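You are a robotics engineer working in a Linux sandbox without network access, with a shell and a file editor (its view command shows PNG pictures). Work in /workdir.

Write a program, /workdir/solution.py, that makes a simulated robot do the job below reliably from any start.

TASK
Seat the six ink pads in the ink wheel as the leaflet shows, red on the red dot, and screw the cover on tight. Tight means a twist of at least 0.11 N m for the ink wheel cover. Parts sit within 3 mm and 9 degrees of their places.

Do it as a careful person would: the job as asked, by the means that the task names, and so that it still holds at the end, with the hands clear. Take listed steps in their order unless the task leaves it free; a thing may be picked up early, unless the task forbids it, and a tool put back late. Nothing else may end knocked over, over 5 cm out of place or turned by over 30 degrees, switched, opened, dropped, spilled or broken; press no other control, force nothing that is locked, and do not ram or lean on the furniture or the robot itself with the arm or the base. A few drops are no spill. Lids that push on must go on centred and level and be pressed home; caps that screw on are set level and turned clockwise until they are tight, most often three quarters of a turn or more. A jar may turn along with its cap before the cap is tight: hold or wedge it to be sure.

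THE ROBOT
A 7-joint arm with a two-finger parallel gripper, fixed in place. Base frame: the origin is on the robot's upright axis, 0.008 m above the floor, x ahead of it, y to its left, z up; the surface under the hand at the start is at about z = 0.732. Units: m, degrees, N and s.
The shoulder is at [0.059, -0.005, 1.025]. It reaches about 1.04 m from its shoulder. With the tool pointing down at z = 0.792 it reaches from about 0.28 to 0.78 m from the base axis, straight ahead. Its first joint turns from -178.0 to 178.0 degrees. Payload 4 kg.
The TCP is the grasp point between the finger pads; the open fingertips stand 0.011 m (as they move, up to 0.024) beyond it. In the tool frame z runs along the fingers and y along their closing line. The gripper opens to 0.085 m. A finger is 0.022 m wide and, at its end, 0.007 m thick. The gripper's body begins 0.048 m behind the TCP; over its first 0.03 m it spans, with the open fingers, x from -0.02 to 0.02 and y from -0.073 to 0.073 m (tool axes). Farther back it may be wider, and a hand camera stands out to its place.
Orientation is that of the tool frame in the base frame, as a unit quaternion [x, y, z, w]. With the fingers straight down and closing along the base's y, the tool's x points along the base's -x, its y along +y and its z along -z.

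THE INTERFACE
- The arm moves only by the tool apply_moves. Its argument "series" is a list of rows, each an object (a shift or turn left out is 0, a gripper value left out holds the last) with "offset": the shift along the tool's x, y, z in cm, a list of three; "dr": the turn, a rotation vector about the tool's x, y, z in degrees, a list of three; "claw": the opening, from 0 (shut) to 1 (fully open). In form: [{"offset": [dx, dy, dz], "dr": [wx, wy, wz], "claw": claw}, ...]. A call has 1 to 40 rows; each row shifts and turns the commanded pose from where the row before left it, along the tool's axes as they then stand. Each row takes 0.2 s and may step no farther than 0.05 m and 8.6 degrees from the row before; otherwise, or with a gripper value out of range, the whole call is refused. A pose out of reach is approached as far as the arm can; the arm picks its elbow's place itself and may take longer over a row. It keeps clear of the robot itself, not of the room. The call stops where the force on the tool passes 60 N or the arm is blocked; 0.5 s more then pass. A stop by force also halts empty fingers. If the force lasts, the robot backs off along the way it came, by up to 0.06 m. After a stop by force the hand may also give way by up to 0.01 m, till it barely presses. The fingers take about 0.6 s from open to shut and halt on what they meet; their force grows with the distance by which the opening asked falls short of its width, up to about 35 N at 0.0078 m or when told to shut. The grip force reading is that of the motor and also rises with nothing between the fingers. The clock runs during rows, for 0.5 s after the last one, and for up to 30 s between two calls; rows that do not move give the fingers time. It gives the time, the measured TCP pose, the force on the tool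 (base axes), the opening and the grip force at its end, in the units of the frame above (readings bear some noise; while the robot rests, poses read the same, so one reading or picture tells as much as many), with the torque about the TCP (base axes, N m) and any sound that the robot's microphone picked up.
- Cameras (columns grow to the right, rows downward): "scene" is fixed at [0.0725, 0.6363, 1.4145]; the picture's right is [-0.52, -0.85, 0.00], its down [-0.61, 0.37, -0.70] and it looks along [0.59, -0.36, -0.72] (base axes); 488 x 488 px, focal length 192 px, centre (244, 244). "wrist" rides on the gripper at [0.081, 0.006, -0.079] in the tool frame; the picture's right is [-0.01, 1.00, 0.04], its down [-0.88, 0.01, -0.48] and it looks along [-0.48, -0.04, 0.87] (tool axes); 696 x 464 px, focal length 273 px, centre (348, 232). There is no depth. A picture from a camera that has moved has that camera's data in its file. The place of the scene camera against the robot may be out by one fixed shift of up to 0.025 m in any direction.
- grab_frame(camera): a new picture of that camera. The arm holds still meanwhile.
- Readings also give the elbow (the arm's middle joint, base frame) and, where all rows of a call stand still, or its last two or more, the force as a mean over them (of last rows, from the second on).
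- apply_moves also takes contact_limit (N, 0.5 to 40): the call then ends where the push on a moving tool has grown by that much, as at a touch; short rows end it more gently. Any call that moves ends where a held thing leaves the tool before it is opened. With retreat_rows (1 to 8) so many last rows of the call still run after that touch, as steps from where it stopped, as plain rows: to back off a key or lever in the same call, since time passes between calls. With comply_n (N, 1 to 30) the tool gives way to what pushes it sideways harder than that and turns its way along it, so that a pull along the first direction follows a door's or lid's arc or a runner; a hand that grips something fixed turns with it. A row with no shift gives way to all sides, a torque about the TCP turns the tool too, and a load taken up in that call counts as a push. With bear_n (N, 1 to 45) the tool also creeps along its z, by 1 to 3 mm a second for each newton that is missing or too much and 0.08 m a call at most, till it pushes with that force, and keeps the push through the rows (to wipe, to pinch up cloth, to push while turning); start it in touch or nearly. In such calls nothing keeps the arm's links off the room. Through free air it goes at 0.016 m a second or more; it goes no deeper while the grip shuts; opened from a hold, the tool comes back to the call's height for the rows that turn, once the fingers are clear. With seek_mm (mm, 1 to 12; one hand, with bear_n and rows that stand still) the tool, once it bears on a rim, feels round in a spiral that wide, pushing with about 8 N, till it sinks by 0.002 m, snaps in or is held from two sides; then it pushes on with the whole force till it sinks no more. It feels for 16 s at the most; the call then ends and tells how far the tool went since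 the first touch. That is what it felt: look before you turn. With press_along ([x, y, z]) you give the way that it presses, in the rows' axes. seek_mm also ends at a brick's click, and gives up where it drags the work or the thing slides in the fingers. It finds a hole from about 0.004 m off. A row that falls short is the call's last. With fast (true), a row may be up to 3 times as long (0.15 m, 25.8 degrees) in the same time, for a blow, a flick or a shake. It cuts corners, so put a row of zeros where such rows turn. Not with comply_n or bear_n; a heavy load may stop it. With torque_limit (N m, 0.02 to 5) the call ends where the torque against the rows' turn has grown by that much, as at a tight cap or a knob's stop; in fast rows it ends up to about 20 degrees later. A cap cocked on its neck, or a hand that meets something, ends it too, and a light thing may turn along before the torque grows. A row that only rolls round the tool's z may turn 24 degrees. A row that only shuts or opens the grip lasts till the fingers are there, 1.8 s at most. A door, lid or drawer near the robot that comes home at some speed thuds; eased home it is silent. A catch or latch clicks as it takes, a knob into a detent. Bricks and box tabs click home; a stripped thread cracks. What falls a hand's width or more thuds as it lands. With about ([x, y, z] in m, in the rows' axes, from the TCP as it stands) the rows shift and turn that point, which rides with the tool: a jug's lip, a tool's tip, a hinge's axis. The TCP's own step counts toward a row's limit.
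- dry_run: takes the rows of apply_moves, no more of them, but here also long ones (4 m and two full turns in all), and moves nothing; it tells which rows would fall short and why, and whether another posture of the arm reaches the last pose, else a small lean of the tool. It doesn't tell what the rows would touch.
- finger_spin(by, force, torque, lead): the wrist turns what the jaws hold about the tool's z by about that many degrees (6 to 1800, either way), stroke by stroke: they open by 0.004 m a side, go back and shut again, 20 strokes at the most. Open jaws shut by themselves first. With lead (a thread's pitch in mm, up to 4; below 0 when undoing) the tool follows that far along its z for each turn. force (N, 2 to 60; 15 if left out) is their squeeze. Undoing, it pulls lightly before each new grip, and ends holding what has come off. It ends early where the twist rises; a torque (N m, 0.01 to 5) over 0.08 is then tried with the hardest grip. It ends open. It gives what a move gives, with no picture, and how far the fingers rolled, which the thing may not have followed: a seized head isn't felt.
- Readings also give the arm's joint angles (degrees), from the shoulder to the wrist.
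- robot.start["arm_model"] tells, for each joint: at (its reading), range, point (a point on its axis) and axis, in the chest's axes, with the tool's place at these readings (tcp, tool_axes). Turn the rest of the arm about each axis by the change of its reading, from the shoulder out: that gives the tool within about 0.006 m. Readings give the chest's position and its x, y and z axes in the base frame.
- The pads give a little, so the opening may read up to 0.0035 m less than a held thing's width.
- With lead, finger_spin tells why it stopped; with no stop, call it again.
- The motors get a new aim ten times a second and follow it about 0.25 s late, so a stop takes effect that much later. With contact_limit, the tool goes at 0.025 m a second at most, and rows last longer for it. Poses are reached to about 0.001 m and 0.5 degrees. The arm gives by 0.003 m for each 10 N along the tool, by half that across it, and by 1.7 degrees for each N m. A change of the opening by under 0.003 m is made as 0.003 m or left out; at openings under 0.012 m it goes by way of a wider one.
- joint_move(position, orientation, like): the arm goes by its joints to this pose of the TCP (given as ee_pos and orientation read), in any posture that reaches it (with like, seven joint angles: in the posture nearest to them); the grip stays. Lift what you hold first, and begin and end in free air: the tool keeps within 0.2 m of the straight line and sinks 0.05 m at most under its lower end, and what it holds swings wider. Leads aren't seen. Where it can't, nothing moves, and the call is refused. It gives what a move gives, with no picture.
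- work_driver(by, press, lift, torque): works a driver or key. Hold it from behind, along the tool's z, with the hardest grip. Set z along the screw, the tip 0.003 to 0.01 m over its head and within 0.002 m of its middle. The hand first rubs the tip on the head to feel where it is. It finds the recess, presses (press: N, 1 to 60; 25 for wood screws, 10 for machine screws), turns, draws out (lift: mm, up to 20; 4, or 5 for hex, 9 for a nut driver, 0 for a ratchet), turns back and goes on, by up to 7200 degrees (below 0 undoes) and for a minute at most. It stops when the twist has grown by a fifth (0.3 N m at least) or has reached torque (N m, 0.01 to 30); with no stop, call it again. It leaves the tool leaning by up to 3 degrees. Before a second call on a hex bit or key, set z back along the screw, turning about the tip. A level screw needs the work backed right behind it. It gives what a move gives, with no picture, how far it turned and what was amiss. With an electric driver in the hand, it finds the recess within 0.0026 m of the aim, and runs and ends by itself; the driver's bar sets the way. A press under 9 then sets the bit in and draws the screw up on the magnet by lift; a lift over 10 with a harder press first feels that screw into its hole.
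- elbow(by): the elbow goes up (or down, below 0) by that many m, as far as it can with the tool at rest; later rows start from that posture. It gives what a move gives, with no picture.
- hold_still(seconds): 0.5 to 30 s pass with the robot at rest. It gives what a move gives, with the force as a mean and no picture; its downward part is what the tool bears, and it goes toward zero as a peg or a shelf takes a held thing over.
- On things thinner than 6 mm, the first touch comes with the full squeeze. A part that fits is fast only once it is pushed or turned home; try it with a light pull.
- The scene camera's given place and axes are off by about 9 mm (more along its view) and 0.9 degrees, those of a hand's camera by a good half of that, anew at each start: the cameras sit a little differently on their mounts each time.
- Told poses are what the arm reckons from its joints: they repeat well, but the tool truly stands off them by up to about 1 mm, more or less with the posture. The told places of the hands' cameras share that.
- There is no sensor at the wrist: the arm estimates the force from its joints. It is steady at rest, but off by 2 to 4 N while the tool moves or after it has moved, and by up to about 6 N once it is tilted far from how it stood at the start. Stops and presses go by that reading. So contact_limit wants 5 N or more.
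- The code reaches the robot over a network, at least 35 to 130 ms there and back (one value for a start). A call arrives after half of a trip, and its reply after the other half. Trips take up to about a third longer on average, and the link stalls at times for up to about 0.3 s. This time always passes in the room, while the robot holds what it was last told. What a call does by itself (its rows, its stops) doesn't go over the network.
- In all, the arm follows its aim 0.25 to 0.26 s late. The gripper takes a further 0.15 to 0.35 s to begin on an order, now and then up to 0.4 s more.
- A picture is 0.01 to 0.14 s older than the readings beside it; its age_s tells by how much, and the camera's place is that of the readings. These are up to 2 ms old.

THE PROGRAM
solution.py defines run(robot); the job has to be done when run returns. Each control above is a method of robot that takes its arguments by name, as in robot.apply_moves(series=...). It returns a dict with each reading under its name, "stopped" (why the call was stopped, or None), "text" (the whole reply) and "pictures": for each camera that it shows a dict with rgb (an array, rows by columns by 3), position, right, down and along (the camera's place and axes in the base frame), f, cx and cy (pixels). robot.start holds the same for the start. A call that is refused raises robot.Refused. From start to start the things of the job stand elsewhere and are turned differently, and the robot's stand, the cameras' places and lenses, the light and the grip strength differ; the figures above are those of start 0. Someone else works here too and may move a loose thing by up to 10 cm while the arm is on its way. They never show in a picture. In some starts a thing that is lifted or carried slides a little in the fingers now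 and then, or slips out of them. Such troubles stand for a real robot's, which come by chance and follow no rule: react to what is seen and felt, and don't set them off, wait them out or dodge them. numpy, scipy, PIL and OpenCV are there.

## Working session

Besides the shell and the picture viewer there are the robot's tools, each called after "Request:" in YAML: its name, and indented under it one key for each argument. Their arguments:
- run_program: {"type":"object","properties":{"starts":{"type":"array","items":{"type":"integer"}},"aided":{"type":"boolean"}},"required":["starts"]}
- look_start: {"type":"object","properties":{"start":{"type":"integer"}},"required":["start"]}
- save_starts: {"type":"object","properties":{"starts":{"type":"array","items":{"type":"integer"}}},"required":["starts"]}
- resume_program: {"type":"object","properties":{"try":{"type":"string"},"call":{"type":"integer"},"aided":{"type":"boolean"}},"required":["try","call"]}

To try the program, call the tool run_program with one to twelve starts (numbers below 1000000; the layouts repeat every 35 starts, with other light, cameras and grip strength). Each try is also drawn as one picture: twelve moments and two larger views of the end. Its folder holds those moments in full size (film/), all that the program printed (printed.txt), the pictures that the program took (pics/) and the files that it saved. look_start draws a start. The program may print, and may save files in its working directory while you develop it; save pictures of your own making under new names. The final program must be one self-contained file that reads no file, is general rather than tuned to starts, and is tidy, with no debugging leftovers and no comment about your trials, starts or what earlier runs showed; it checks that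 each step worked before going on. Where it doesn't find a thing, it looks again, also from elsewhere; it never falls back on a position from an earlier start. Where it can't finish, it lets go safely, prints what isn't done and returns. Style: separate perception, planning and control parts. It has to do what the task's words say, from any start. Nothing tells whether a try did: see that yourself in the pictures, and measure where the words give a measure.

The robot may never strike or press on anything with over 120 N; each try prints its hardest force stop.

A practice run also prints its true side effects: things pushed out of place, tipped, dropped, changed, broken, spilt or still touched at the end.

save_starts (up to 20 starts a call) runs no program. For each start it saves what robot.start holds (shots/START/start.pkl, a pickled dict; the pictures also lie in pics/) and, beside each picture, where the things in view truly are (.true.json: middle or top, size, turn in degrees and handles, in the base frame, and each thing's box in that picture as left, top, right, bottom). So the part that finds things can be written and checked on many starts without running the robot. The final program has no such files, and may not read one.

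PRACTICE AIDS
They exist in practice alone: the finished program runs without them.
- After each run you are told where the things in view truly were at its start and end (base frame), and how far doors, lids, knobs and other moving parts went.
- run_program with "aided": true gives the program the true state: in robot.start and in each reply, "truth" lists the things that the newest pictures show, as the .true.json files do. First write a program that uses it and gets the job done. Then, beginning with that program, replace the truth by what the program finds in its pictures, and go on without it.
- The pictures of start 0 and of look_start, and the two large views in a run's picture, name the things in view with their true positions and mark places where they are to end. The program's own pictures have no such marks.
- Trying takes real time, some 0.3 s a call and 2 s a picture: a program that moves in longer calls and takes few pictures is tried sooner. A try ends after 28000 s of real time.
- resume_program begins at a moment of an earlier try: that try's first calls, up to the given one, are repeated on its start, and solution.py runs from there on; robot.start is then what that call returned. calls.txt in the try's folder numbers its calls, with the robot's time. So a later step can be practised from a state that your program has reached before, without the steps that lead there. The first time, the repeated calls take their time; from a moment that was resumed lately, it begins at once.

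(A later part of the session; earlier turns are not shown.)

```bash
cd /workdir && cat src/0_head.py src/1_geometry.py src/2_views.py src/3_wheel.py
```

```text
"""Seat six ink pads in the ink wheel as its leaflet shows, then screw the cover on.

The file has five parts: geometry, perception, planning, control and the job itself.
Lengths are in metres and angles in degrees. The parts' sizes are given at nominal
scale; their true scale is measured on the wheel.
"""
import itertools
from collections import Counter
from contextlib import suppress
from dataclasses import dataclass, field, replace
from functools import cached_property, lru_cache

import cv2
import numpy as np
from scipy import ndimage
from scipy.optimize import least_squares, linear_sum_assignment
from scipy.spatial import ConvexHull
from scipy.spatial.transform import Rotation

# =====================================================================================
# Geometry
# =====================================================================================

UP = np.array([0.0, 0.0, 1.0])
TABLE_HINT = 0.732          # rough height of the table, only to begin the search

WHEEL_RADIUS = 0.086
PLATE_HEIGHT = 0.0118
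POCKET_DISTANCE = 0.0555    # from the stud to the middle of a pocket's round end
POCKET_WALL = 0.006
DOT_RADIUS = 0.0087
STUD_HEIGHT = 0.032         # above the plate

MAT_HEIGHT = 0.0065
CLUTTER_HEIGHT = 0.032      # of the other kit's tallest parts
STAND_SLOPE = 1.75          # rise of a leaflet for each unit that it leans back

PAD_RADIUS = 0.015
PAD_WIDTH = 0.0291         # across two parallel faces
PAD_TIP = 0.026
PAD_BODY = 0.0158
PAD_HEIGHT = 0.020
PAD_MIDDLE = np.array([-0.002, 0.0, 0.010])

COVER_HEIGHT = 0.027
KNOB_RADIUS = 0.0148
KNOB_WIDTH = 0.0286
KNOB_FOOT = 0.032
KNOB_TOP = 0.0466
KNOB_MIDDLE = np.array([0.0, 0.0, 0.039])
THREAD_PITCH = 0.00125
THREAD_DEPTH = 0.0037
TIGHT_TWIST = 0.11          # N m

MAX_OPENING = 0.085
CAMERA_IN_TOOL = (0.081, 0.006, -0.079)


def wrap(angle):
    return (angle + 180.0) % 360.0 - 180.0


def bearing(vector):
    return float(np.degrees(np.arctan2(vector[1], vector[0])))


def direction(angle):
    """Level unit vector(s) with this bearing."""
    a = np.radians(angle)
    return np.stack([np.cos(a), np.sin(a), np.zeros_like(a)], axis=-1)


def circle(radius, count):
    return radius * direction(np.arange(count) * 360.0 / count)


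def unit(vector):
    return vector / np.maximum(np.linalg.norm(vector, axis=-1, keepdims=True), 1e-12)


def level_distance(a, b):
    return np.linalg.norm(np.asarray(a)[..., :2] - np.asarray(b)[..., :2], axis=-1)


def at_height(point, z):
    return np.array([point[0], point[1], z])


def rotation(vector):
    """Rotation matrix of a rotation vector in degrees."""
    return cv2.Rodrigues(np.radians(np.asarray(vector, float)))[0]


def rotation_vector(matrix):
    return Rotation.from_matrix(matrix).as_rotvec(degrees=True)


def angle_between(a, b):
    return float(np.degrees(np.arctan2(np.linalg.norm(np.cross(a, b)), np.dot(a, b))))


def swing(a, b):
    """Rotation vector of the shortest turn from a to b."""
    return unit(np.cross(a, b)) * angle_between(a, b)


class Pose:
    """A rigid frame: axes in the columns of R, origin at p."""

    def __init__(self, p=(0.0, 0.0, 0.0), R=None):
        self.p = np.array(p, float)
        self.R = np.eye(3) if R is None else np.array(R, float)

    def __matmul__(self, other):
        return Pose(self.p + self.R @ other.p, self.R @ other.R)

    def inverse(self):
        return Pose(-self.R.T @ self.p, self.R.T)

    def apply(self, points):
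        return np.asarray(points) @ self.R.T + self.p

    def local(self, points):
        return (np.asarray(points) - self.p) @ self.R

    def shifted(self, offset):
        return Pose(self.p + offset, self.R)

    def at_height(self, z):
        return Pose(at_height(self.p, z), self.R)

    def nudged(self, step):
        """Moved along its own axes by step[:3] millimetres and step[3:] degrees."""
        return self @ Pose(np.asarray(step[:3]) / 1000.0, rotation(step[3:6]))

    @property
    def yaw(self):
        return bearing(self.R[:, 0])

    @property
    def tilt(self):
        return angle_between(self.R[:, 2], UP)


def upright(point, yaw):
    return Pose(point, rotation(UP * yaw))


def turn_about(point, vector):
    """The move that turns things about a point by a rotation vector."""
    turn = rotation(vector)
    return Pose(point - turn @ point, turn)


def prism(outline, levels):
    """Corners of a convex solid: the outline at each (shrink, height) level."""
    return np.vstack([outline * shrink + UP * z for shrink, z in levels])


def pad_outline():
    """A pad's frame has its origin under the round end's middle, the tip toward -x."""
    return np.vstack([PAD_RADIUS * direction(np.arange(-120.0, 121.0, 30.0)), [-PAD_TIP, 0.0, 0.0]])


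def pad_solid(scale):
    return scale * prism(pad_outline(), [(1.0, 0.0012), (1.005, PAD_BODY), (0.88, PAD_HEIGHT - 0.0012)])


def pad_flip(scale):
    """The turn, in a pad's frame, that swaps its inked top and its bottom."""
    return turn_about(scale * PAD_MIDDLE, (180.0, 0.0, 0.0))


def pad_lean(side, angle):
    """The turn that leans a pad toward the side with this bearing in its own frame."""
    return Pose(R=rotation(angle * direction(side + 90.0)))


def knob_solid(scale):
    """The cover's frame has its origin in the middle of its lower rim."""
    outline = circle(KNOB_RADIUS, 12)
    return scale * prism(outline, [(1.0, KNOB_FOOT), (1.0, KNOB_TOP - 0.0012), (0.92, KNOB_TOP)])


def tip_reach(opening):
    """How far the fingertips stand beyond the TCP at this opening."""
    return float(np.sqrt(0.057 ** 2 - (opening / 2 - 0.005) ** 2)) - 0.033


def box(xs, ys, zs):
    return np.array(list(itertools.product(xs, ys, zs)))


def finger_solids(opening):
    """Convex solids, in the tool's frame, that enclose both fingers."""
    half, tip = opening / 2, tip_reach(opening)
    finger = [
        box((-0.011, 0.011), (half, half + 0.0075), (tip - 0.038, tip)),
        np.vstack([box((-0.008, 0.008), (half + 0.007, half + 0.013), (tip - 0.006,)),
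                   box((-0.008, 0.008), (half + 0.007, half + 0.016), (tip - 0.038,))]),
        np.vstack([box((-0.0135, 0.0135), (half, half + 0.020), (tip - 0.038,)),
                   box((-0.020, 0.020), (0.0, half + 0.045), (tip - 0.075,))])]
    return finger + [solid * (1, -1, 1) for solid in finger]


def body_solids():
    """Convex solids, in the tool's frame, that enclose the gripper's body, its camera and the wrist."""
    return [box((-0.02, 0.02), (-0.073, 0.073), (-0.09, -0.048)),
            box((-0.04, 0.112), (-0.047, 0.047), (-0.17, -0.06)),
            box((-0.08, 0.0), (-0.047, 0.047), (-0.2, -0.12)),
            prism(circle(0.05, 8), [(1.0, -0.1), (1.0, -0.36)])]


def lowest(pose, solids):
    return pose.apply(np.vstack(solids))[:, 2].min()


@dataclass(frozen=True)
class Wheel:
    """The wheel: the middle of its plate's top, the red dot's bearing and the kit's scale."""
    centre: np.ndarray
    yaw: float
    scale: float

    @property
    def frame(self):
        return upright(self.centre, self.yaw)

    @property
    def radius(self):
        return WHEEL_RADIUS * self.scale

    @property
    def mat_z(self):
        return self.centre[2] - PLATE_HEIGHT * self.scale

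    @property
    def table_z(self):
        return self.mat_z - MAT_HEIGHT

    @property
    def levels(self):
        """The heights at which a thing can lie flat."""
        return self.table_z, self.mat_z, self.centre[2]

    def seat(self, slot):
        """A seated pad's pose; slots count clockwise from the red dot."""
        yaw = self.yaw - 60.0 * slot
        return upright(self.centre + POCKET_DISTANCE * self.scale * direction(yaw), yaw)


# =====================================================================================
# Perception
# =====================================================================================

@dataclass(frozen=True)
class Posture:
    """What the arm tells of itself: the tool's pose, the fingers' opening and each joint as (point, axis)."""
    tool: Pose
    opening: float
    joints: list


@dataclass(frozen=True)
class Calibration:
    """The errors of the hand camera's mount (mm and degrees, in its own axes), its colours and the joints' readings."""
    mount_error: tuple = (0.0,) * 6
    gains: tuple = (1.0,) * 3
    joint_errors: tuple = (0.0,) * 7

    def arm_error(self, posture):
        """The small move from where the arm tells that its hand is to where it truly is."""
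        move = Pose()
        for (point, axis), error in zip(posture.joints, self.joint_errors):
            move = move @ turn_about(point, axis * error)
        return move

    def tool(self, posture):
        return self.arm_error(posture) @ posture.tool

    def camera(self, view):
        return self.arm_error(view.posture) @ view.told.nudged(self.mount_error)


class View:
    """One picture, with its camera's pose and, for the hand's camera, the arm's posture."""

    def __init__(self, picture, posture=None, calibration=Calibration()):
        axes = np.column_stack([picture["right"], picture["down"], picture["along"]])
        self.camera = self.told = Pose(picture["position"], Rotation.from_matrix(axes).as_matrix())
        self.raw = np.asarray(picture["rgb"], np.uint8)
        self.rgb = np.float32(self.raw)
        self.f = picture["f"]
        self.middle = np.array([picture["cx"], picture["cy"]]) - 0.5
        self.posture, self.tool = posture, None
        self.free = np.ones(self.raw.shape[:2], np.uint8)
        if posture:
            self.correct(calibration)
            fingers = self.silhouette(finger_solids(posture.opening), self.tool)
            self.free -= cv2.dilate(fingers, np.ones((5, 5), np.uint8))

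    def correct(self, calibration):
        """Set the true colours and the true poses of camera and tool."""
        self.rgb = np.minimum(self.raw * np.float32(calibration.gains), np.float32(255.0))
        self.camera, self.tool = calibration.camera(self), calibration.tool(self.posture)

    def project(self, points, camera=None):
        local = (camera or self.camera).local(points)
        return self.f * local[..., :2] / np.maximum(local[..., 2:], 1e-3) + self.middle

    def on_plane(self, pixels, z, camera=None):
        """Where the rays through these pixels meet the level plane at z."""
        camera = camera or self.camera
        flat = (np.asarray(pixels, float) - self.middle) / self.f
        rays = np.concatenate([flat, np.ones_like(flat[..., :1])], axis=-1) @ camera.R.T
        return camera.p + rays * (z - camera.p[2]) / np.minimum(rays[..., 2:], -1e-3)

    def sample(self, pixels, image=None):
        """Values at a 2-D array of pixel places; zero outside the picture."""
        pixels = np.clip(pixels, -1e4, 1e4).astype(np.float32)
        return cv2.remap(self.rgb if image is None else image, pixels[..., 0], pixels[..., 1],
                         cv2.INTER_LINEAR)

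    def shows(self, pixels):
        """Which pixels lie within the picture and clear of the fingers."""
        rows, columns = self.free.shape
        x, y = np.moveaxis(np.rint(np.clip(pixels, -1, 1e4)).astype(int), -1, 0)
        within = (x >= 1) & (x < columns - 1) & (y >= 1) & (y < rows - 1)
        return within & (self.free[y.clip(0, rows - 1), x.clip(0, columns - 1)] > 0)

    def detail(self, points):
        """How well the ground is seen at these points: better from near and from above."""
        sight = self.camera.p - points
        return sight[..., 2] ** 2 / (sight ** 2).sum(axis=-1) ** 2

    def silhouette(self, solids, pose):
        mask = np.zeros(self.rgb.shape[:2], np.uint8)
        for solid in solids:
            corners = np.clip(self.project(pose.apply(solid)), -2e3, 2e3)
            cv2.fillConvexPoly(mask, cv2.convexHull(np.rint(corners * 16).astype(np.int32)), 1,
                               shift=4)
        return mask


class Chart:
    """A square, level grid onto which views are redrawn as if seen from straight above."""

    def __init__(self, centre, half, step):
        self.step = step
        self.size = int(round(2 * half / step)) + 1
        self.corner = np.asarray(centre) - (half, half, 0.0)
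        self.points = self.point(np.dstack(np.meshgrid(*[np.arange(self.size)] * 2)))

    def point(self, cells):
        cells = np.asarray(cells, float)
        return self.corner + self.step * np.concatenate([cells, 0 * cells[..., :1]], axis=-1)

    def cell(self, points):
        cells = np.rint((np.asarray(points)[..., :2] - self.corner[:2]) / self.step)
        return cells.astype(int).clip(0, self.size - 1)

    def read(self, image, points):
        cells = self.cell(points)
        return image[cells[..., 1], cells[..., 0]]

    def draw(self, view):
        """The view's colours on the grid, and which cells it shows."""
        pixels = view.project(self.points)
        return view.sample(pixels), view.shows(pixels)

    def disc(self, radius):
        size = 2 * int(round(radius / self.step)) + 1
        return cv2.getStructuringElement(cv2.MORPH_ELLIPSE, (size, size))


def peaks(score, spacing, least, count):
    """The highest local maxima of an image as (value, (column, row)), best first."""
    score, found = score.astype(np.float32), []
    while len(found) < count:
        _, best, _, cell = cv2.minMaxLoc(score)
        if best < least:
            break
        found.append((best, cell))
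        cv2.circle(score, cell, int(spacing), float(least) - 1.0, -1)
    return found


# ---- colours ------------------------------------------------------------------------

HUES = {"red": 0.0, "orange": 21.0, "yellow": 49.0, "green": 132.0, "blue": 225.0, "purple": 263.0}
BOARD_HUE = 210.0


def tint(rgb):
    """Colours as complex numbers whose angle is the hue and whose size is the saturation."""
    primaries = np.exp(2j * np.pi * np.arange(3) / 3).astype(np.complex64)
    return rgb @ primaries / (rgb.max(axis=-1) + 8.0)


def inkiness(rgb, colour):
    """From 0 to 1, how much each colour has this tint."""
    turned = tint(rgb) / colour
    return np.float32(np.clip(turned.real - 1.5 * abs(turned.imag), 0.0, 1.0))


def darkness(rgb):
    return -np.log(rgb.max(axis=-1) + 5.0)


def hue_misses(tints, shift=0.0):
    """Degrees by which each tint (columns) misses each ink's hue (rows)."""
    return abs(wrap(np.angle(tints, deg=True) - shift - np.array(list(HUES.values()))[:, None]))


# ---- the wheel ----------------------------------------------------------------------

def spot_wheel(view, z):
    """Places, best first with their scores, where a view shows a pale disc on dark ground."""
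    chart = Chart((0.0, 0.0, z), 1.0, 0.005)
    rgb, shown = chart.draw(view)
    shown = shown.astype(np.float32)
    paleness = np.log(rgb.min(axis=2) + 10.0) * shown
    offsets = Chart((0.0, 0.0, 0.0), 0.13, chart.step).points
    radius = np.linalg.norm(offsets, axis=2)
    sector = np.floor(np.arctan2(offsets[..., 1], offsets[..., 0]) / np.pi * 4) % 8

    def mean_over(cells):
        kernel = cells.astype(np.float32) / cells.sum()
        share = cv2.filter2D(shown, -1, kernel)
        return np.where(share > 0.4, cv2.filter2D(paleness, -1, kernel) / (share + 1e-6), np.nan)

    contrasts = [mean_over((sector == k) & (radius > 0.03) & (radius < 0.078))
                 - mean_over((sector == k) & (radius > 0.095) & (radius < 0.118))
                 for k in range(8)]
    score = np.sort(np.nan_to_num(contrasts), axis=0)[:6].mean(axis=0)
    distance = np.linalg.norm(chart.points[..., :2], axis=2)
    score[(distance < 0.3) | (distance > 0.9)] = 0.0
    return [(value, chart.point(cell)) for value, cell in peaks(score, 30, 0.25, 2)]


def fit_circle(points, radius=None):
    """Middle and radius of the level circle through most of the points, and their misses."""
    xy = points[:, :2]
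    best, rng = None, np.random.default_rng(0)
    for _ in range(60):
        three = xy[rng.choice(len(xy), 3, replace=False)]
        terms = np.linalg.lstsq(np.c_[2 * three, np.ones(3)], (three ** 2).sum(axis=1), rcond=None)[0]
        distances = np.linalg.norm(xy - terms[:2], axis=1)
        size = radius or np.linalg.norm(three[0] - terms[:2])
        cost = np.minimum(abs(distances - size), 0.002).sum()
        if best is None or cost < best[0]:
            best = cost, np.r_[terms[:2], size]

    def misses(x):
        return np.linalg.norm(xy - x[:2], axis=1) - (radius or x[2])

    x = least_squares(misses, best[1], loss="cauchy", f_scale=0.0004, x_scale=0.001).x
    return at_height(x, points[0, 2]), radius or x[2], misses(x)


def trace_rim(view, centre, radius, search):
    """Pixels, with their outward normals, where the plate's pale top ends against the ground."""
    spokes = direction(np.arange(0.0, 360.0, 2.0))
    spokes = spokes[spokes @ (view.camera.p - centre) < radius]
    guess = view.project(centre + radius * spokes)
    outward = view.project(centre + (radius + 0.001) * spokes) - guess
    pixels_per_metre = 1000.0 * np.linalg.norm(outward, axis=1)
    outward = unit(outward)
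    span = np.maximum(search * pixels_per_metre, 2.5)
    steps = np.arange(-span.max() - 5.0, span.max() + 5.0, 0.5)
    lines = guess[:, None] + steps[:, None] * outward[:, None]
    paleness = view.sample(lines).min(axis=2)
    shown = ndimage.minimum_filter1d(view.shows(lines), 19, axis=1)
    fall = ndimage.correlate1d(np.log(paleness + 10.0), np.r_[[1 / 8] * 8, 0.0, [-1 / 8] * 8], axis=1)
    fall = fall * shown * (abs(steps) <= span[:, None])
    rough = steps[fall.argmax(axis=1)]
    slope = np.maximum(-np.gradient(paleness, axis=1), 0.0) ** 2 * (abs(steps - rough[:, None]) <= 2.5)
    exact = slope @ steps / (slope.sum(axis=1) + 1e-9)
    good = fall.max(axis=1) > max(0.15, 0.4 * np.percentile(fall.max(axis=1), 80))
    return (guess + exact[:, None] * outward)[good], outward[good]


@dataclass
class Rim:
    """The wheel's outline in one view, as a circle on an assumed plane and as pixels."""
    centre: np.ndarray
    radius: float
    pixels: np.ndarray
    outward: np.ndarray


def find_rim(view, centre, radius, search):
    for span in (search, 0.002):
        pixels, outward = trace_rim(view, centre, radius, span)
        if len(pixels) < 40:
            return None
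        centre, radius, misses = fit_circle(view.on_plane(pixels, centre[2]))
        if not 0.7 < radius / WHEEL_RADIUS < 1.4:
            return None
    good = abs(misses) < 0.0015
    return Rim(centre, radius, pixels[good], outward[good]) if good.sum() >= 40 else None


def find_dot(view, rim):
    """The red dot's middle on the rim's plane; None unless the view shows all of it."""
    scale = rim.radius / WHEEL_RADIUS
    chart = Chart(rim.centre, rim.radius, 0.0005)
    rgb, shown = chart.draw(view)
    band = abs(level_distance(chart.points, rim.centre) - POCKET_DISTANCE * scale) < 0.016
    redness = (rgb[..., 0] - rgb[..., 1]) / (rgb[..., 0] + 10.0)
    count, _, stats, middles = cv2.connectedComponentsWithStats(np.uint8((redness > 0.35) & band & shown))
    area = np.pi * (DOT_RADIUS * scale / chart.step) ** 2
    dots = [chart.point(middles[k]) for k in range(1, count) if 0.65 < stats[k, 4] / area < 1.3]
    whole = len(dots) == 1 and view.shows(view.project(dots[0] + circle(1.1 * DOT_RADIUS * scale, 16))).all()
    return dots[0] if whole else None


def white_balance(sightings):
    """Gains that make the wheel's plate grey."""
    samples = []
    for view, rim, _ in sightings:
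        chart = Chart(rim.centre, 0.65 * rim.radius, 0.002)
        samples.append(view.sample(view.project(chart.points), view.raw).reshape(-1, 3))
    samples = np.vstack(samples).astype(float)
    samples = samples[(samples.max(axis=1) < 245) & (samples.min(axis=1) > 40)]
    cast = np.median(samples / samples.mean(axis=1, keepdims=True), axis=0)
    return tuple(cast.max() / cast)


def calibrate(sightings, touch=None):
    """Solve for the errors of camera and arm, and for the wheel, from (view, rim, dot pixel) triples.

    touch is the posture in which the shut fingers stood on the plate. Returns the calibration,
    the wheel and the misfit of the worst view in millimetres.
    """
    view, rim, dot = sightings[0]
    yaw = bearing(view.on_plane(dot, rim.centre[2]) - rim.centre)
    first = np.r_[1000 * rim.centre, yaw, 100 * rim.radius / WHEEL_RADIUS, np.zeros(14)]
    likely_errors = np.r_[0.5, [4.0] * 3, [0.5] * 3, [0.12] * 7]    # glare (pixels), mount and joints
    gains = white_balance(sightings)

    def unpack(x):
        return Calibration(tuple(x[6:12]), gains, tuple(x[12:])), Wheel(x[:3] / 1000, x[3], x[4] / 100)

    def misfits(x):
        (calibration, wheel), glare = unpack(x), x[5]
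        for view, rim, dot in sightings:
            points = view.on_plane(np.vstack([dot, rim.pixels - glare * rim.outward]), wheel.centre[2],
                                   calibration.camera(view))
            yield (1000 * (level_distance(points[1:], wheel.centre) - wheel.radius),
                   1000 * (points[0] - wheel.seat(0).p)[:2])

    def residuals(x):
        gap = x[2] - 1000 * (unpack(x)[0].tool(touch).p[2] - tip_reach(0.0)) if touch else 0.0
        parts = [np.r_[np.sign(edge) * 0.3 * np.sqrt(2 * np.hypot(1, edge / 0.3) - 2), 4 * dot]
                 for edge, dot in misfits(x)]
        return np.concatenate(parts + [x[5:] / likely_errors, [10 * gap]])

    x = least_squares(residuals, first).x
    worst = max(max(np.percentile(abs(edge), 80), np.linalg.norm(dot)) for edge, dot in misfits(x))
    return *unpack(x), worst


def pocket_walls():
    """Points just inside, on top of and just outside the six pockets' walls, in the wheel's frame."""
    corners = pad_outline()
    sides = np.roll(corners, -1, axis=0) - corners
    wall = np.array([[corner + share * side + gap * unit(np.cross(side, UP)) for gap in (0.0012, 0.003, 0.0048)]
                     for corner, side in zip(corners, sides)
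                     for share in np.linspace(0.2, 0.8, int(np.linalg.norm(side) / 0.003))])
    return np.vstack([Wheel(UP * POCKET_WALL, 0.0, 1.0).seat(slot).apply(wall) for slot in range(6)])


def refind_wheel(view, wheel, search):
    """The wheel's place by its rim and pockets, within `search` of where it was; None if it's gone."""
    centre = wheel.centre
    for span in (search, 0.002):
        pixels, _ = trace_rim(view, centre, wheel.radius, span)
        if len(pixels) < 25:
            return None
        centre, _, misses = fit_circle(view.on_plane(pixels, centre[2]), wheel.radius)
    if (abs(misses) < 0.0006).sum() < max(25, 0.6 * len(misses)):
        return None
    walls, dark = wheel.scale * pocket_walls(), darkness(view.rgb)

    def match(yaw):
        pixels = view.project(upright(centre, yaw).apply(walls))
        ridge = (view.sample(pixels, dark) @ (0.5, -1.0, 0.5))[view.shows(pixels).all(axis=1)]
        return np.clip(ridge, -0.3, 0.3).sum()

    yaw = max(wheel.yaw + np.arange(-30.0, 30.0, 0.25), key=match)
    return replace(wheel, centre=centre, yaw=yaw)


def turned_to_red(view, wheel, red):
    """The wheel, with its first slot where this view shows the red dot or the red pad."""
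    def miss(slot):
        pixels = view.project(wheel.seat(slot).apply(Chart(0.004 * UP, 0.003, 0.001).points))
        return abs(tint(view.sample(pixels)).mean() - red)

    return replace(wheel, yaw=wheel.seat(min(range(6), key=miss)).yaw)
```

```bash
cd /workdir && cat src/4_table.py src/5_fit.py
```

```text
# ---- the leaflet --------------------------------------------------------------------

def blobs(mask, least, most):
    """The connected regions with an area in this range: label image, labels and middles."""
    count, labels, stats, middles = cv2.connectedComponentsWithStats(np.uint8(mask), connectivity=4)
    chosen = [k for k in range(1, count) if least <= stats[k, 4] <= most]
    return labels, chosen, middles[chosen]


def opened(mask, size):
    return cv2.morphologyEx(np.uint8(mask), cv2.MORPH_OPEN, np.ones((size, size), np.uint8))


def read_leaflet(view):
    """The inks, clockwise from red, in the leaflet's drawing from above; None if it isn't seen.

    That drawing is the one whose six petals stand evenly round the black knob.
    """
    rgb = cv2.GaussianBlur(view.rgb, (0, 0), 0.8)
    tints, brightness = tint(rgb), rgb.max(axis=2)
    labels, chosen, petals = blobs(opened((abs(tints) > 0.21) & view.free, 3), 25, 6000)
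    surround = cv2.morphologyEx(brightness, cv2.MORPH_CLOSE, np.ones((41, 41), np.uint8))
    _, _, knobs = blobs(opened((brightness < 0.55 * surround) & (abs(tints) < 0.21) & view.free, 3), 15, 2000)
    hexagon = np.vstack([direction(np.arange(0.0, 360.0, 60.0))[:, :2], [0.0, 0.0]])
    for knob in knobs if len(petals) >= 6 else ():
        offsets = petals - knob
        ring = sorted(np.argsort(np.linalg.norm(offsets, axis=1))[:6], key=lambda k: bearing(offsets[k]))
        drawn = np.vstack([petals[ring], knob])
        warp = cv2.findHomography(drawn, hexagon)[0]
        if warp is None or abs(cv2.perspectiveTransform(drawn[None], warp)[0] - hexagon).max() > 0.1:
            continue
        misses = hue_misses([tints[labels == chosen[k]].mean() for k in ring]).T
        places, inks = linear_sum_assignment(misses ** 2)
        if misses[places, inks].max() < 25:
            return tuple(list(HUES)[ink] for ink in np.roll(inks, -inks.argmin()))
    return None


@dataclass
class Stands:
    """The leaflets' sloping stands: a frame that faces them, and their feet, strip by strip."""
    frame: Pose
    front: np.ndarray
    STRIPS = 0.012 * np.arange(-90, 91)

    @cached_property
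    def points(self):
        return self.frame.apply([(foot + rise / STAND_SLOPE + inside, across, rise)
                                 for foot, across in zip(self.front, self.STRIPS) if foot < 0.5
                                 for rise in np.arange(0.0, 0.29, 0.012) for inside in (0.0, 0.04)])

    def room_before(self, point):
        """How far a point on the table lies in front of the stands."""
        depth, across, _ = self.frame.local(point)
        return np.interp(across, self.STRIPS, self.front) - depth


def find_stands(views, wheel):
    """The stands, from where most views show paper at the table's level; None if none do."""
    chart = Chart(at_height(wheel.centre, wheel.table_z + 0.006), 0.7, 0.004)
    pale, seen = np.zeros((2, chart.size, chart.size))
    ring = wheel.centre + 0.93 * wheel.radius * direction(np.arange(0.0, 360.0, 5.0))[None]
    for view in views:
        rim = view.project(ring)
        if view.shows(rim).sum() > 20:
            white = np.median(view.sample(rim).min(axis=2)[view.shows(rim)])
            rgb, shown = chart.draw(view)
            pale += shown & (rgb.min(axis=2) > 0.62 * white) & (abs(tint(rgb)) < 0.09)
            seen += shown
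    offsets = chart.points - wheel.centre
    behind = offsets @ direction(bearing(wheel.centre)) > -0.15
    paper = opened((pale >= 2) & (pale >= 0.7 * seen) & behind & (level_distance(offsets, (0, 0)) > 0.115), 3)
    labels, chosen, _ = blobs(paper, 80, np.inf)
    feet = offsets[np.isin(labels, chosen)]
    if len(feet) == 0:
        return None
    ways = direction(bearing(wheel.centre) + np.arange(-60.0, 61.0))
    near = feet[np.argsort(level_distance(feet, (0, 0)))[:2500]]
    way = ways[np.percentile(near @ ways.T, 1, axis=0).argmax()]
    frame = upright(at_height(wheel.centre, wheel.table_z), bearing(way))
    depth, across, _ = (feet @ frame.R).T
    front = np.full(len(Stands.STRIPS), 1.0)
    np.minimum.at(front, np.searchsorted(Stands.STRIPS, across - 0.006), depth)
    return Stands(frame, ndimage.grey_opening(front, size=7))


# ---- things on the table ------------------------------------------------------------

def spot(views, chart, feature, contrast):
    """Small patches whose feature stands out all round, best first, as (score, place, feature)."""
    kernel = np.float32(chart.disc(0.009))
    kernel /= kernel.sum()
    reach = int(round(0.032 / chart.step))
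    shifts = reach + np.rint(reach * direction(np.arange(0.0, 360.0, 30.0))[:, :2]).astype(int)
    scores, values, weights = 0.0, 0.0, 1e-9
    for view in views:
        rgb, shown = chart.draw(view)
        image = feature(rgb).astype(np.complex64)
        patch = cv2.filter2D(image.real, -1, kernel) + 1j * cv2.filter2D(image.imag, -1, kernel)
        patch[cv2.filter2D(np.float32(shown), -1, kernel) < 0.99] = np.nan
        ground = np.pad(patch, reach, constant_values=np.nan)
        contrasts = np.sort([contrast(patch, ground[y:y + chart.size, x:x + chart.size]) for x, y in shifts], axis=0)
        weight = np.isfinite(contrasts[6]) * view.detail(chart.points)
        scores += weight * np.nan_to_num(contrasts[:3].mean(axis=0))
        values += weight * np.nan_to_num(patch)
        weights += weight
    values /= weights
    return [(score, chart.point(cell), values[cell[::-1]])
            for score, cell in peaks(scores / weights, 0.026 / chart.step, 0.1, 24)]


def spot_inks(views, chart):
    return spot(views, chart, tint, lambda patch, ground: np.minimum(abs(patch - ground), abs(patch) - 0.1))


def spot_dark(views, chart):
    return spot(views, chart, darkness, lambda patch, ground: (patch - ground).real)


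def find_clutter(views, place, wheel, pads):
    """Points on whatever stands on the other kit's blue board near this place, pads aside."""
    chart = Chart(at_height(place, wheel.mat_z + 0.002), 0.14, 0.002)
    blue, seen = np.zeros((2, chart.size, chart.size))
    for view in views:
        rgb, shown = chart.draw(view)
        covered = view.silhouette([pad.apply(1.1 * pad_solid(wheel.scale)) for pad in pads], Pose())
        shown &= view.sample(view.project(chart.points), covered) == 0
        tints = tint(cv2.blur(rgb, (2, 2)))
        blue += shown & (abs(tints) > 0.18) & (abs(wrap(np.angle(tints, deg=True) - BOARD_HUE)) < 25)
        seen += shown
    labels, chosen, _ = blobs(opened(blue > 0.5 * seen, 5), 300, np.inf)
    if not chosen:
        return np.zeros((0, 3))
    board = np.zeros(blue.shape, np.uint8)
    cv2.fillConvexPoly(board, cv2.convexHull(cv2.findNonZero(np.uint8(np.isin(labels, chosen)))), 1)
    feet = chart.points[opened(board & (blue < 0.12 * seen), 4) > 0]
    return np.vstack([feet[k::4] + UP * rise for k, rise in enumerate(np.linspace(0.004, CLUTTER_HEIGHT, 4))])


def find_bare_mat(views, wheel, taken):
    """Places on the wheel's grey mat, away from the taken points, as (room round it, place)."""
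    chart = Chart(at_height(wheel.centre, wheel.mat_z), 0.33, 0.004)
    grey, seen = np.zeros((2, chart.size, chart.size))
    for view in views:
        rgb, shown = chart.draw(view)
        grey += shown & (abs(tint(cv2.blur(rgb, (3, 3)))) < 0.17)
        seen += shown
    bare = np.uint8((grey > 0.5 * seen) & (level_distance(chart.points, wheel.centre) < 0.32))
    columns, rows = chart.cell(taken).T
    bare[rows, columns] = 0
    room = chart.step * cv2.distanceTransform(bare, cv2.DIST_L2, 5)
    return [(value, chart.point(cell)) for value, cell in peaks(room, 0.04 / chart.step, 0.03, 8)]


# ---- fitting a solid's outline ------------------------------------------------------

SLIDING = (5, 5, 0.04, 0.001, 0.001, 15)    # the freedom of a thing that lies flat at a known height


def outline(view, solid, pose, count=64):
    """Points of a prism along its outline in a view, and their outward normals.

    Sides that are seen at a glancing angle mirror the ground, so their edges are left out.
    """
    corners = view.project(pose.apply(solid))
    hull = cv2.convexHull(np.float32(corners), returnPoints=False)[:, 0]
    hull = np.append(hull, hull[0])
    sides = np.diff(corners[hull], axis=0)
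    run = np.r_[0.0, np.linalg.norm(sides, axis=1).cumsum()]
    stops = (np.arange(count) + 0.5) / count * run[-1]
    points = np.column_stack([np.interp(stops, run, solid[hull, axis]) for axis in range(3)])
    side = np.searchsorted(run, stops) - 1
    outward = unit(sides[side, ::-1] * (1, -1))
    sight = unit(pose.local(view.camera.p) - points)
    on_near_end = (points[:, 2] - solid[:, 2].mean()) * sight[:, 2] > 0
    chords = np.diff(solid[hull], axis=0)[side]
    facing = abs(np.cross(unit(chords * (1, 1, 0)), sight)[:, 2])
    keep = on_near_end | ((facing > 0.35) & (chords[:, 2] == 0))
    return points[keep], outward[keep]


def find_edges(view, likeness, pixels, outward, span):
    """How far out along each normal the likeness ends (pixels), and how sharply (0 if hidden)."""
    steps = 0.5 * np.arange(-int(2 * span) - 7, int(2 * span) + 8)
    lines = pixels[:, None] + steps[:, None] * outward[:, None]
    fall = ndimage.correlate1d(view.sample(lines, likeness), np.r_[[1 / 6] * 6, 0.0, [-1 / 6] * 6], axis=1)
    shown = ndimage.minimum_filter1d(view.shows(lines), 7, axis=1)
    best = (fall * shown * (abs(steps) <= span) * (1.0 - 0.3 * (steps / span) ** 2)).argmax(axis=1)
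    change = (np.gradient(np.sqrt(view.sample(lines)), axis=1) ** 2).sum(axis=2)
    change = change * np.exp(-0.5 * ((steps - steps[best, None]) / 1.5) ** 2)
    strength = np.maximum(fall[np.arange(len(best)), best], 1e-3) * shown[:, len(steps) // 2]
    return change @ steps / (change.sum(axis=1) + 1e-9), strength


@dataclass
class Fit:
    """A solid's pose, and which share of its visible outline lies on clear edges."""
    pose: Pose
    support: float


def settle(solid, guess, sightings, spans, freedom):
    """Draw a solid's outline onto the edges in (view, likeness) pairs.

    spans: how far to search at each pass (mm); freedom: the expected error of the guess along
    and about its own axes (mm and degrees).
    """
    step = np.zeros(6)
    for span in spans:
        pose = guess.nudged(step)
        probes = [guess.nudged(step + probe) for probe in 0.1 * np.eye(6)]
        slopes, misses, strengths, grains = [], [], [], []
        for view, likeness in sightings:
            points, outward = outline(view, solid, pose)
            pixels = view.project(pose.apply(points))
            grain = 1000 * view.camera.local(pose.p)[2] / view.f
            miss, strength = find_edges(view, likeness, pixels, outward, max(span / grain, 2.0))
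            moved = view.project([probe.apply(points) for probe in probes]) - pixels
            slopes.append(10 * (moved * outward).sum(axis=2).T)
            misses.append(miss)
            strengths.append(strength)
            grains.append(np.full(len(miss), grain))
        slopes, misses, strengths, grains = map(np.concatenate, (slopes, misses, strengths, grains))
        clear, left = np.minimum(strengths / 0.25, 1.0), misses
        prior = 1.0 / np.square(freedom)
        for _ in range(3):
            weighted = slopes.T * clear ** 2 / (1.0 + (left / np.maximum(0.25 * span / grains, 0.5)) ** 2)
            change = np.linalg.solve(weighted @ slopes + np.diag(prior), weighted @ misses - prior * step)
            left = misses - slopes @ change
        step += change
    support = (clear * np.exp(-0.5 * left ** 2)).sum() / max((strengths > 0).sum(), 20)
    return Fit(guess.nudged(step), support)


def best_fit(fits):
    return max(fits, key=lambda fit: fit.support, default=None)


def fit_solid(solid, guesses, sightings, levels=()):
    """The pose of a solid from rough poses of its middle; it likely lies flat if levels are given for that."""
    middle = Pose((solid.min(axis=0) + solid.max(axis=0)) / 2 * UP)
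    centred = solid - middle.p
    freedom = (9, 9, 5, 3, 3, 30) if levels else (9, 9, 9, 15, 15, 30)
    rough = sorted((settle(centred, guess, sightings, (9, 6, 4, 2), freedom) for guess in guesses),
                   key=lambda fit: -fit.support)
    fit = best_fit(settle(centred, fit.pose, sightings, (4, 3, 2, 1, 1), (5, 5, 5, 15, 15, 15)) for fit in rough[:3])
    flats = [upright(at_height(fit.pose.p, z + middle.p[2]), fit.pose.yaw) for z in levels]
    flat = best_fit(settle(centred, guess, sightings, (3, 2, 1, 1), SLIDING) for guess in flats)
    if flat and (flat.support > fit.support - 0.09
                 or fit.pose.tilt < 7 and np.linalg.norm(fit.pose.p - flat.pose.p) < 0.0018):
        fit = Fit(flat.pose, max(flat.support, fit.support))
    return Fit(fit.pose @ middle.inverse(), fit.support)


def best_views(views, place):
    """Up to four views that show this place whole, from near and from different sides."""
    def merit(view):
        apart = min((angle_between(view.camera.p - place, other.camera.p - place) for other in chosen), default=30)
        return view.detail(place) * min(apart / 30, 1.0) ** 2

    views, chosen = [view for view in views if view.shows(view.project(place + circle(0.018, 8))).all()], []
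    while len(chosen) < min(4, len(views)):
        chosen.append(max(views, key=merit))
    return chosen


def candidates(spotter, views, charts, stands):
    """What a spotter finds before the stands, best first, as (place, feature, views of it)."""
    spots = sorted((found for chart in charts for found in spotter(views, chart)), key=lambda found: -found[0])
    for _, place, feature in spots:
        shown = best_views(views, place)
        if stands.room_before(place) > 0 and level_distance(place, (0, 0)) > 0.29 and len(shown) >= 2:
            yield place, feature, shown


def top_colours(pose, height, views):
    """For each view, the colours in the middle of a thing's top."""
    face = pose.apply(Chart(height * UP, 0.005, 0.001).points)
    return np.array([view.sample(view.project(face)) for view in views])


def ink_tint(pose, views, scale):
    """The tint of a pad's top in these views; None if it isn't of one even colour, as ink is."""
    patches = top_colours(pose, scale * PAD_HEIGHT, views)
    spreads = [np.ptp(np.percentile(darkness(patch), (5, 95))) for patch in patches]
    return tint(patches).mean() if np.median(spreads) < 0.45 else None


def pad_guesses(place, lean=Pose()):
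    return [upright(place, yaw) @ lean @ Pose((0.003, 0.0, 0.0)) for yaw in range(0, 360, 30)]


def find_pads(views, charts, wheel, stands):
    """The pads that lie flat on the charts, as (fit, tint)."""
    solid, pads = pad_solid(wheel.scale), []
    for place, colour, shown in itertools.islice(candidates(spot_inks, views, charts, stands), 16 * len(charts)):
        if hue_misses([colour]).min() > 25 or any(level_distance(place, fit.pose.p) < 0.024 for fit, _ in pads):
            continue
        sightings = [(view, inkiness(view.rgb, colour)) for view in shown]
        fit = fit_solid(solid, pad_guesses(place), sightings, wheel.levels)
        sunk = wheel.table_z - lowest(fit.pose, [solid])
        colour = ink_tint(fit.pose, shown, wheel.scale)
        if fit.support > 0.57 and sunk < (0.009 if fit.pose.tilt < 25 else 0.004) and colour:
            pads.append((fit, colour))
    return pads


def find_fallen_pad(views, charts, wheel, stands, colour):
    """The fit of a pad of this tint that lies on its side, or None."""
    def alike(other, hue, saturation):
        return abs(np.angle(other / colour, deg=True)) < hue and abs(other / colour) > saturation

    solid, fits = pad_solid(wheel.scale), []
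    spots = [found for found in candidates(spot_inks, views, charts, stands) if alike(found[1], 14, 0.55)]
    for (place, seen, shown), side in itertools.product(spots[:6], (0, 125, -125)):
        sightings = [(view, inkiness(view.rgb, seen)) for view in shown]
        fit = fit_solid(solid, pad_guesses(place, pad_lean(side, 90.0)), sightings)
        core = top_colours(Pose(fit.pose.apply(wheel.scale * PAD_MIDDLE)), 0.008, shown)
        rests = -0.005 < lowest(fit.pose, [solid]) - wheel.table_z < 0.045
        if fit.support > 0.6 and rests and alike(tint(core).mean(), 11, 0.8):
            fits.append(fit)
    return best_fit(fits)


def ledge_shade(pose, views, scale):
    """How dark a line the views show where a pad's ink steps up from its holder; middling if they don't show it."""
    corners, shades = scale * pad_outline(), []
    for view, (corner, side) in itertools.product(views, zip(corners, np.roll(corners, -1, axis=0) - corners)):
        sight, middle = unit(pose.local(view.camera.p)), corner + side / 2
        line = np.linspace(middle + 0.007 * UP, 0.4 * middle + scale * PAD_HEIGHT * UP, 40)
        pixels = view.project(pose.apply([line + shift * unit(side) for shift in np.linspace(-0.002, 0.002, 5)]))
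        if min(sight[2], sight @ unit(np.cross(side, UP))) > 0.25 and view.shows(pixels).all():
            dark = darkness(view.sample(pixels).mean(axis=0))
            beside = np.maximum(np.minimum.accumulate(dark), np.minimum.accumulate(dark[::-1])[::-1])
            shades.append((dark - beside).max())
    return np.median(shades or [0.09])


def ink_end_up(pose, views, scale):
    """A pad's outline is much the same upside down: of those two poses, the one that close views bear out."""
    return max((pose, pose @ pad_flip(scale)), key=lambda way: ledge_shade(way, views, scale))


def learn_inks(pads):
    """The tint of each ink under this light, if these pads include all six; otherwise None.

    The light shifts all hues alike, and by as much as red differs from orange.
    """
    if len(pads) < len(HUES):
        return None
    tolerance = np.array([8.0, 8.0, 8.0, 22.0, 14.0, 14.0])[:, None]
    doubt = np.array([10.0 * (1.0 - fit.support) for fit, _ in pads])
    matches = []
    for shift in range(-18, 19, 2):
        misses = hue_misses([colour for _, colour in pads], shift) / tolerance
        costs = misses ** 2 + doubt
        inks, chosen = linear_sum_assignment(costs)
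        if misses[inks, chosen].max() < 1.0:
            matches.append((costs[inks, chosen].sum(), list(chosen)))
    return {ink: pads[k][1] for ink, k in zip(HUES, min(matches)[1])} if matches else None


def name_pads(pads, tints):
    """For each ink among these pads, its best fit."""
    named = {}
    for fit, colour in sorted(pads, key=lambda pad: pad[0].support):
        miss, ink = min((abs(np.angle(colour / known, deg=True)), ink) for ink, known in tints.items())
        if miss < 20 and abs(colour) > 0.6 * abs(tints[ink]):
            named[ink] = fit
    return named


def find_cover(views, charts, wheel, stands):
    """The fit of the clear cover, by its black knob, or None.

    The knob's top can mirror a lamp and melt into the mat, so a faint outline will do where all else agrees.
    """
    fits = []
    for place, _, shown in itertools.islice(candidates(spot_dark, views, charts, stands), 10 * len(charts)):
        fit = fit_solid(knob_solid(wheel.scale), [upright(place, yaw) for yaw in (0, 10, 20)],
                        [(view, darkness(view.rgb)) for view in shown], wheel.levels)
        grey = abs(tint(top_colours(fit.pose, wheel.scale * KNOB_TOP, shown)).mean()) < 0.2
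        lying = fit.pose.tilt < 30 and fit.pose.p[2] > wheel.table_z - 0.005
        if fit.support > (0.57 if grey and lying else 0.76):
            fits.append(fit)
    return best_fit(fits)


def fit_held(view, likeness, solid, pose, resting):
    """Refine the pose of a solid between the fingers.

    One that still rests may have been pushed sideways; one that hangs may have slid down.
    The fingers mostly square a thing up, so only a clear turn in them is believed.
    """
    pivot = Pose(pose.apply(solid.mean(axis=0)), view.tool.R)
    held = pivot.local(pose.apply(solid))
    freedom = (1.2, 0.3, 0.3, 0.5, 1.0) if resting else (0.6, 0.3, 3.5, 0.5, 2.5)

    def attempt(turn, play):
        guess = pivot.nudged((0, 0, 0, 0, 0, turn))
        return settle(held, guess, [(view, likeness)], (6, 4, 2, 1, 1), (*freedom, play))

    square, turned = attempt(0, 0.7), best_fit(attempt(turn, 15.0) for turn in (0, -12, 12))
    fit = turned if turned.support > square.support + 0.15 else square
    return Fit(fit.pose @ pivot.inverse() @ pose, fit.support)
```

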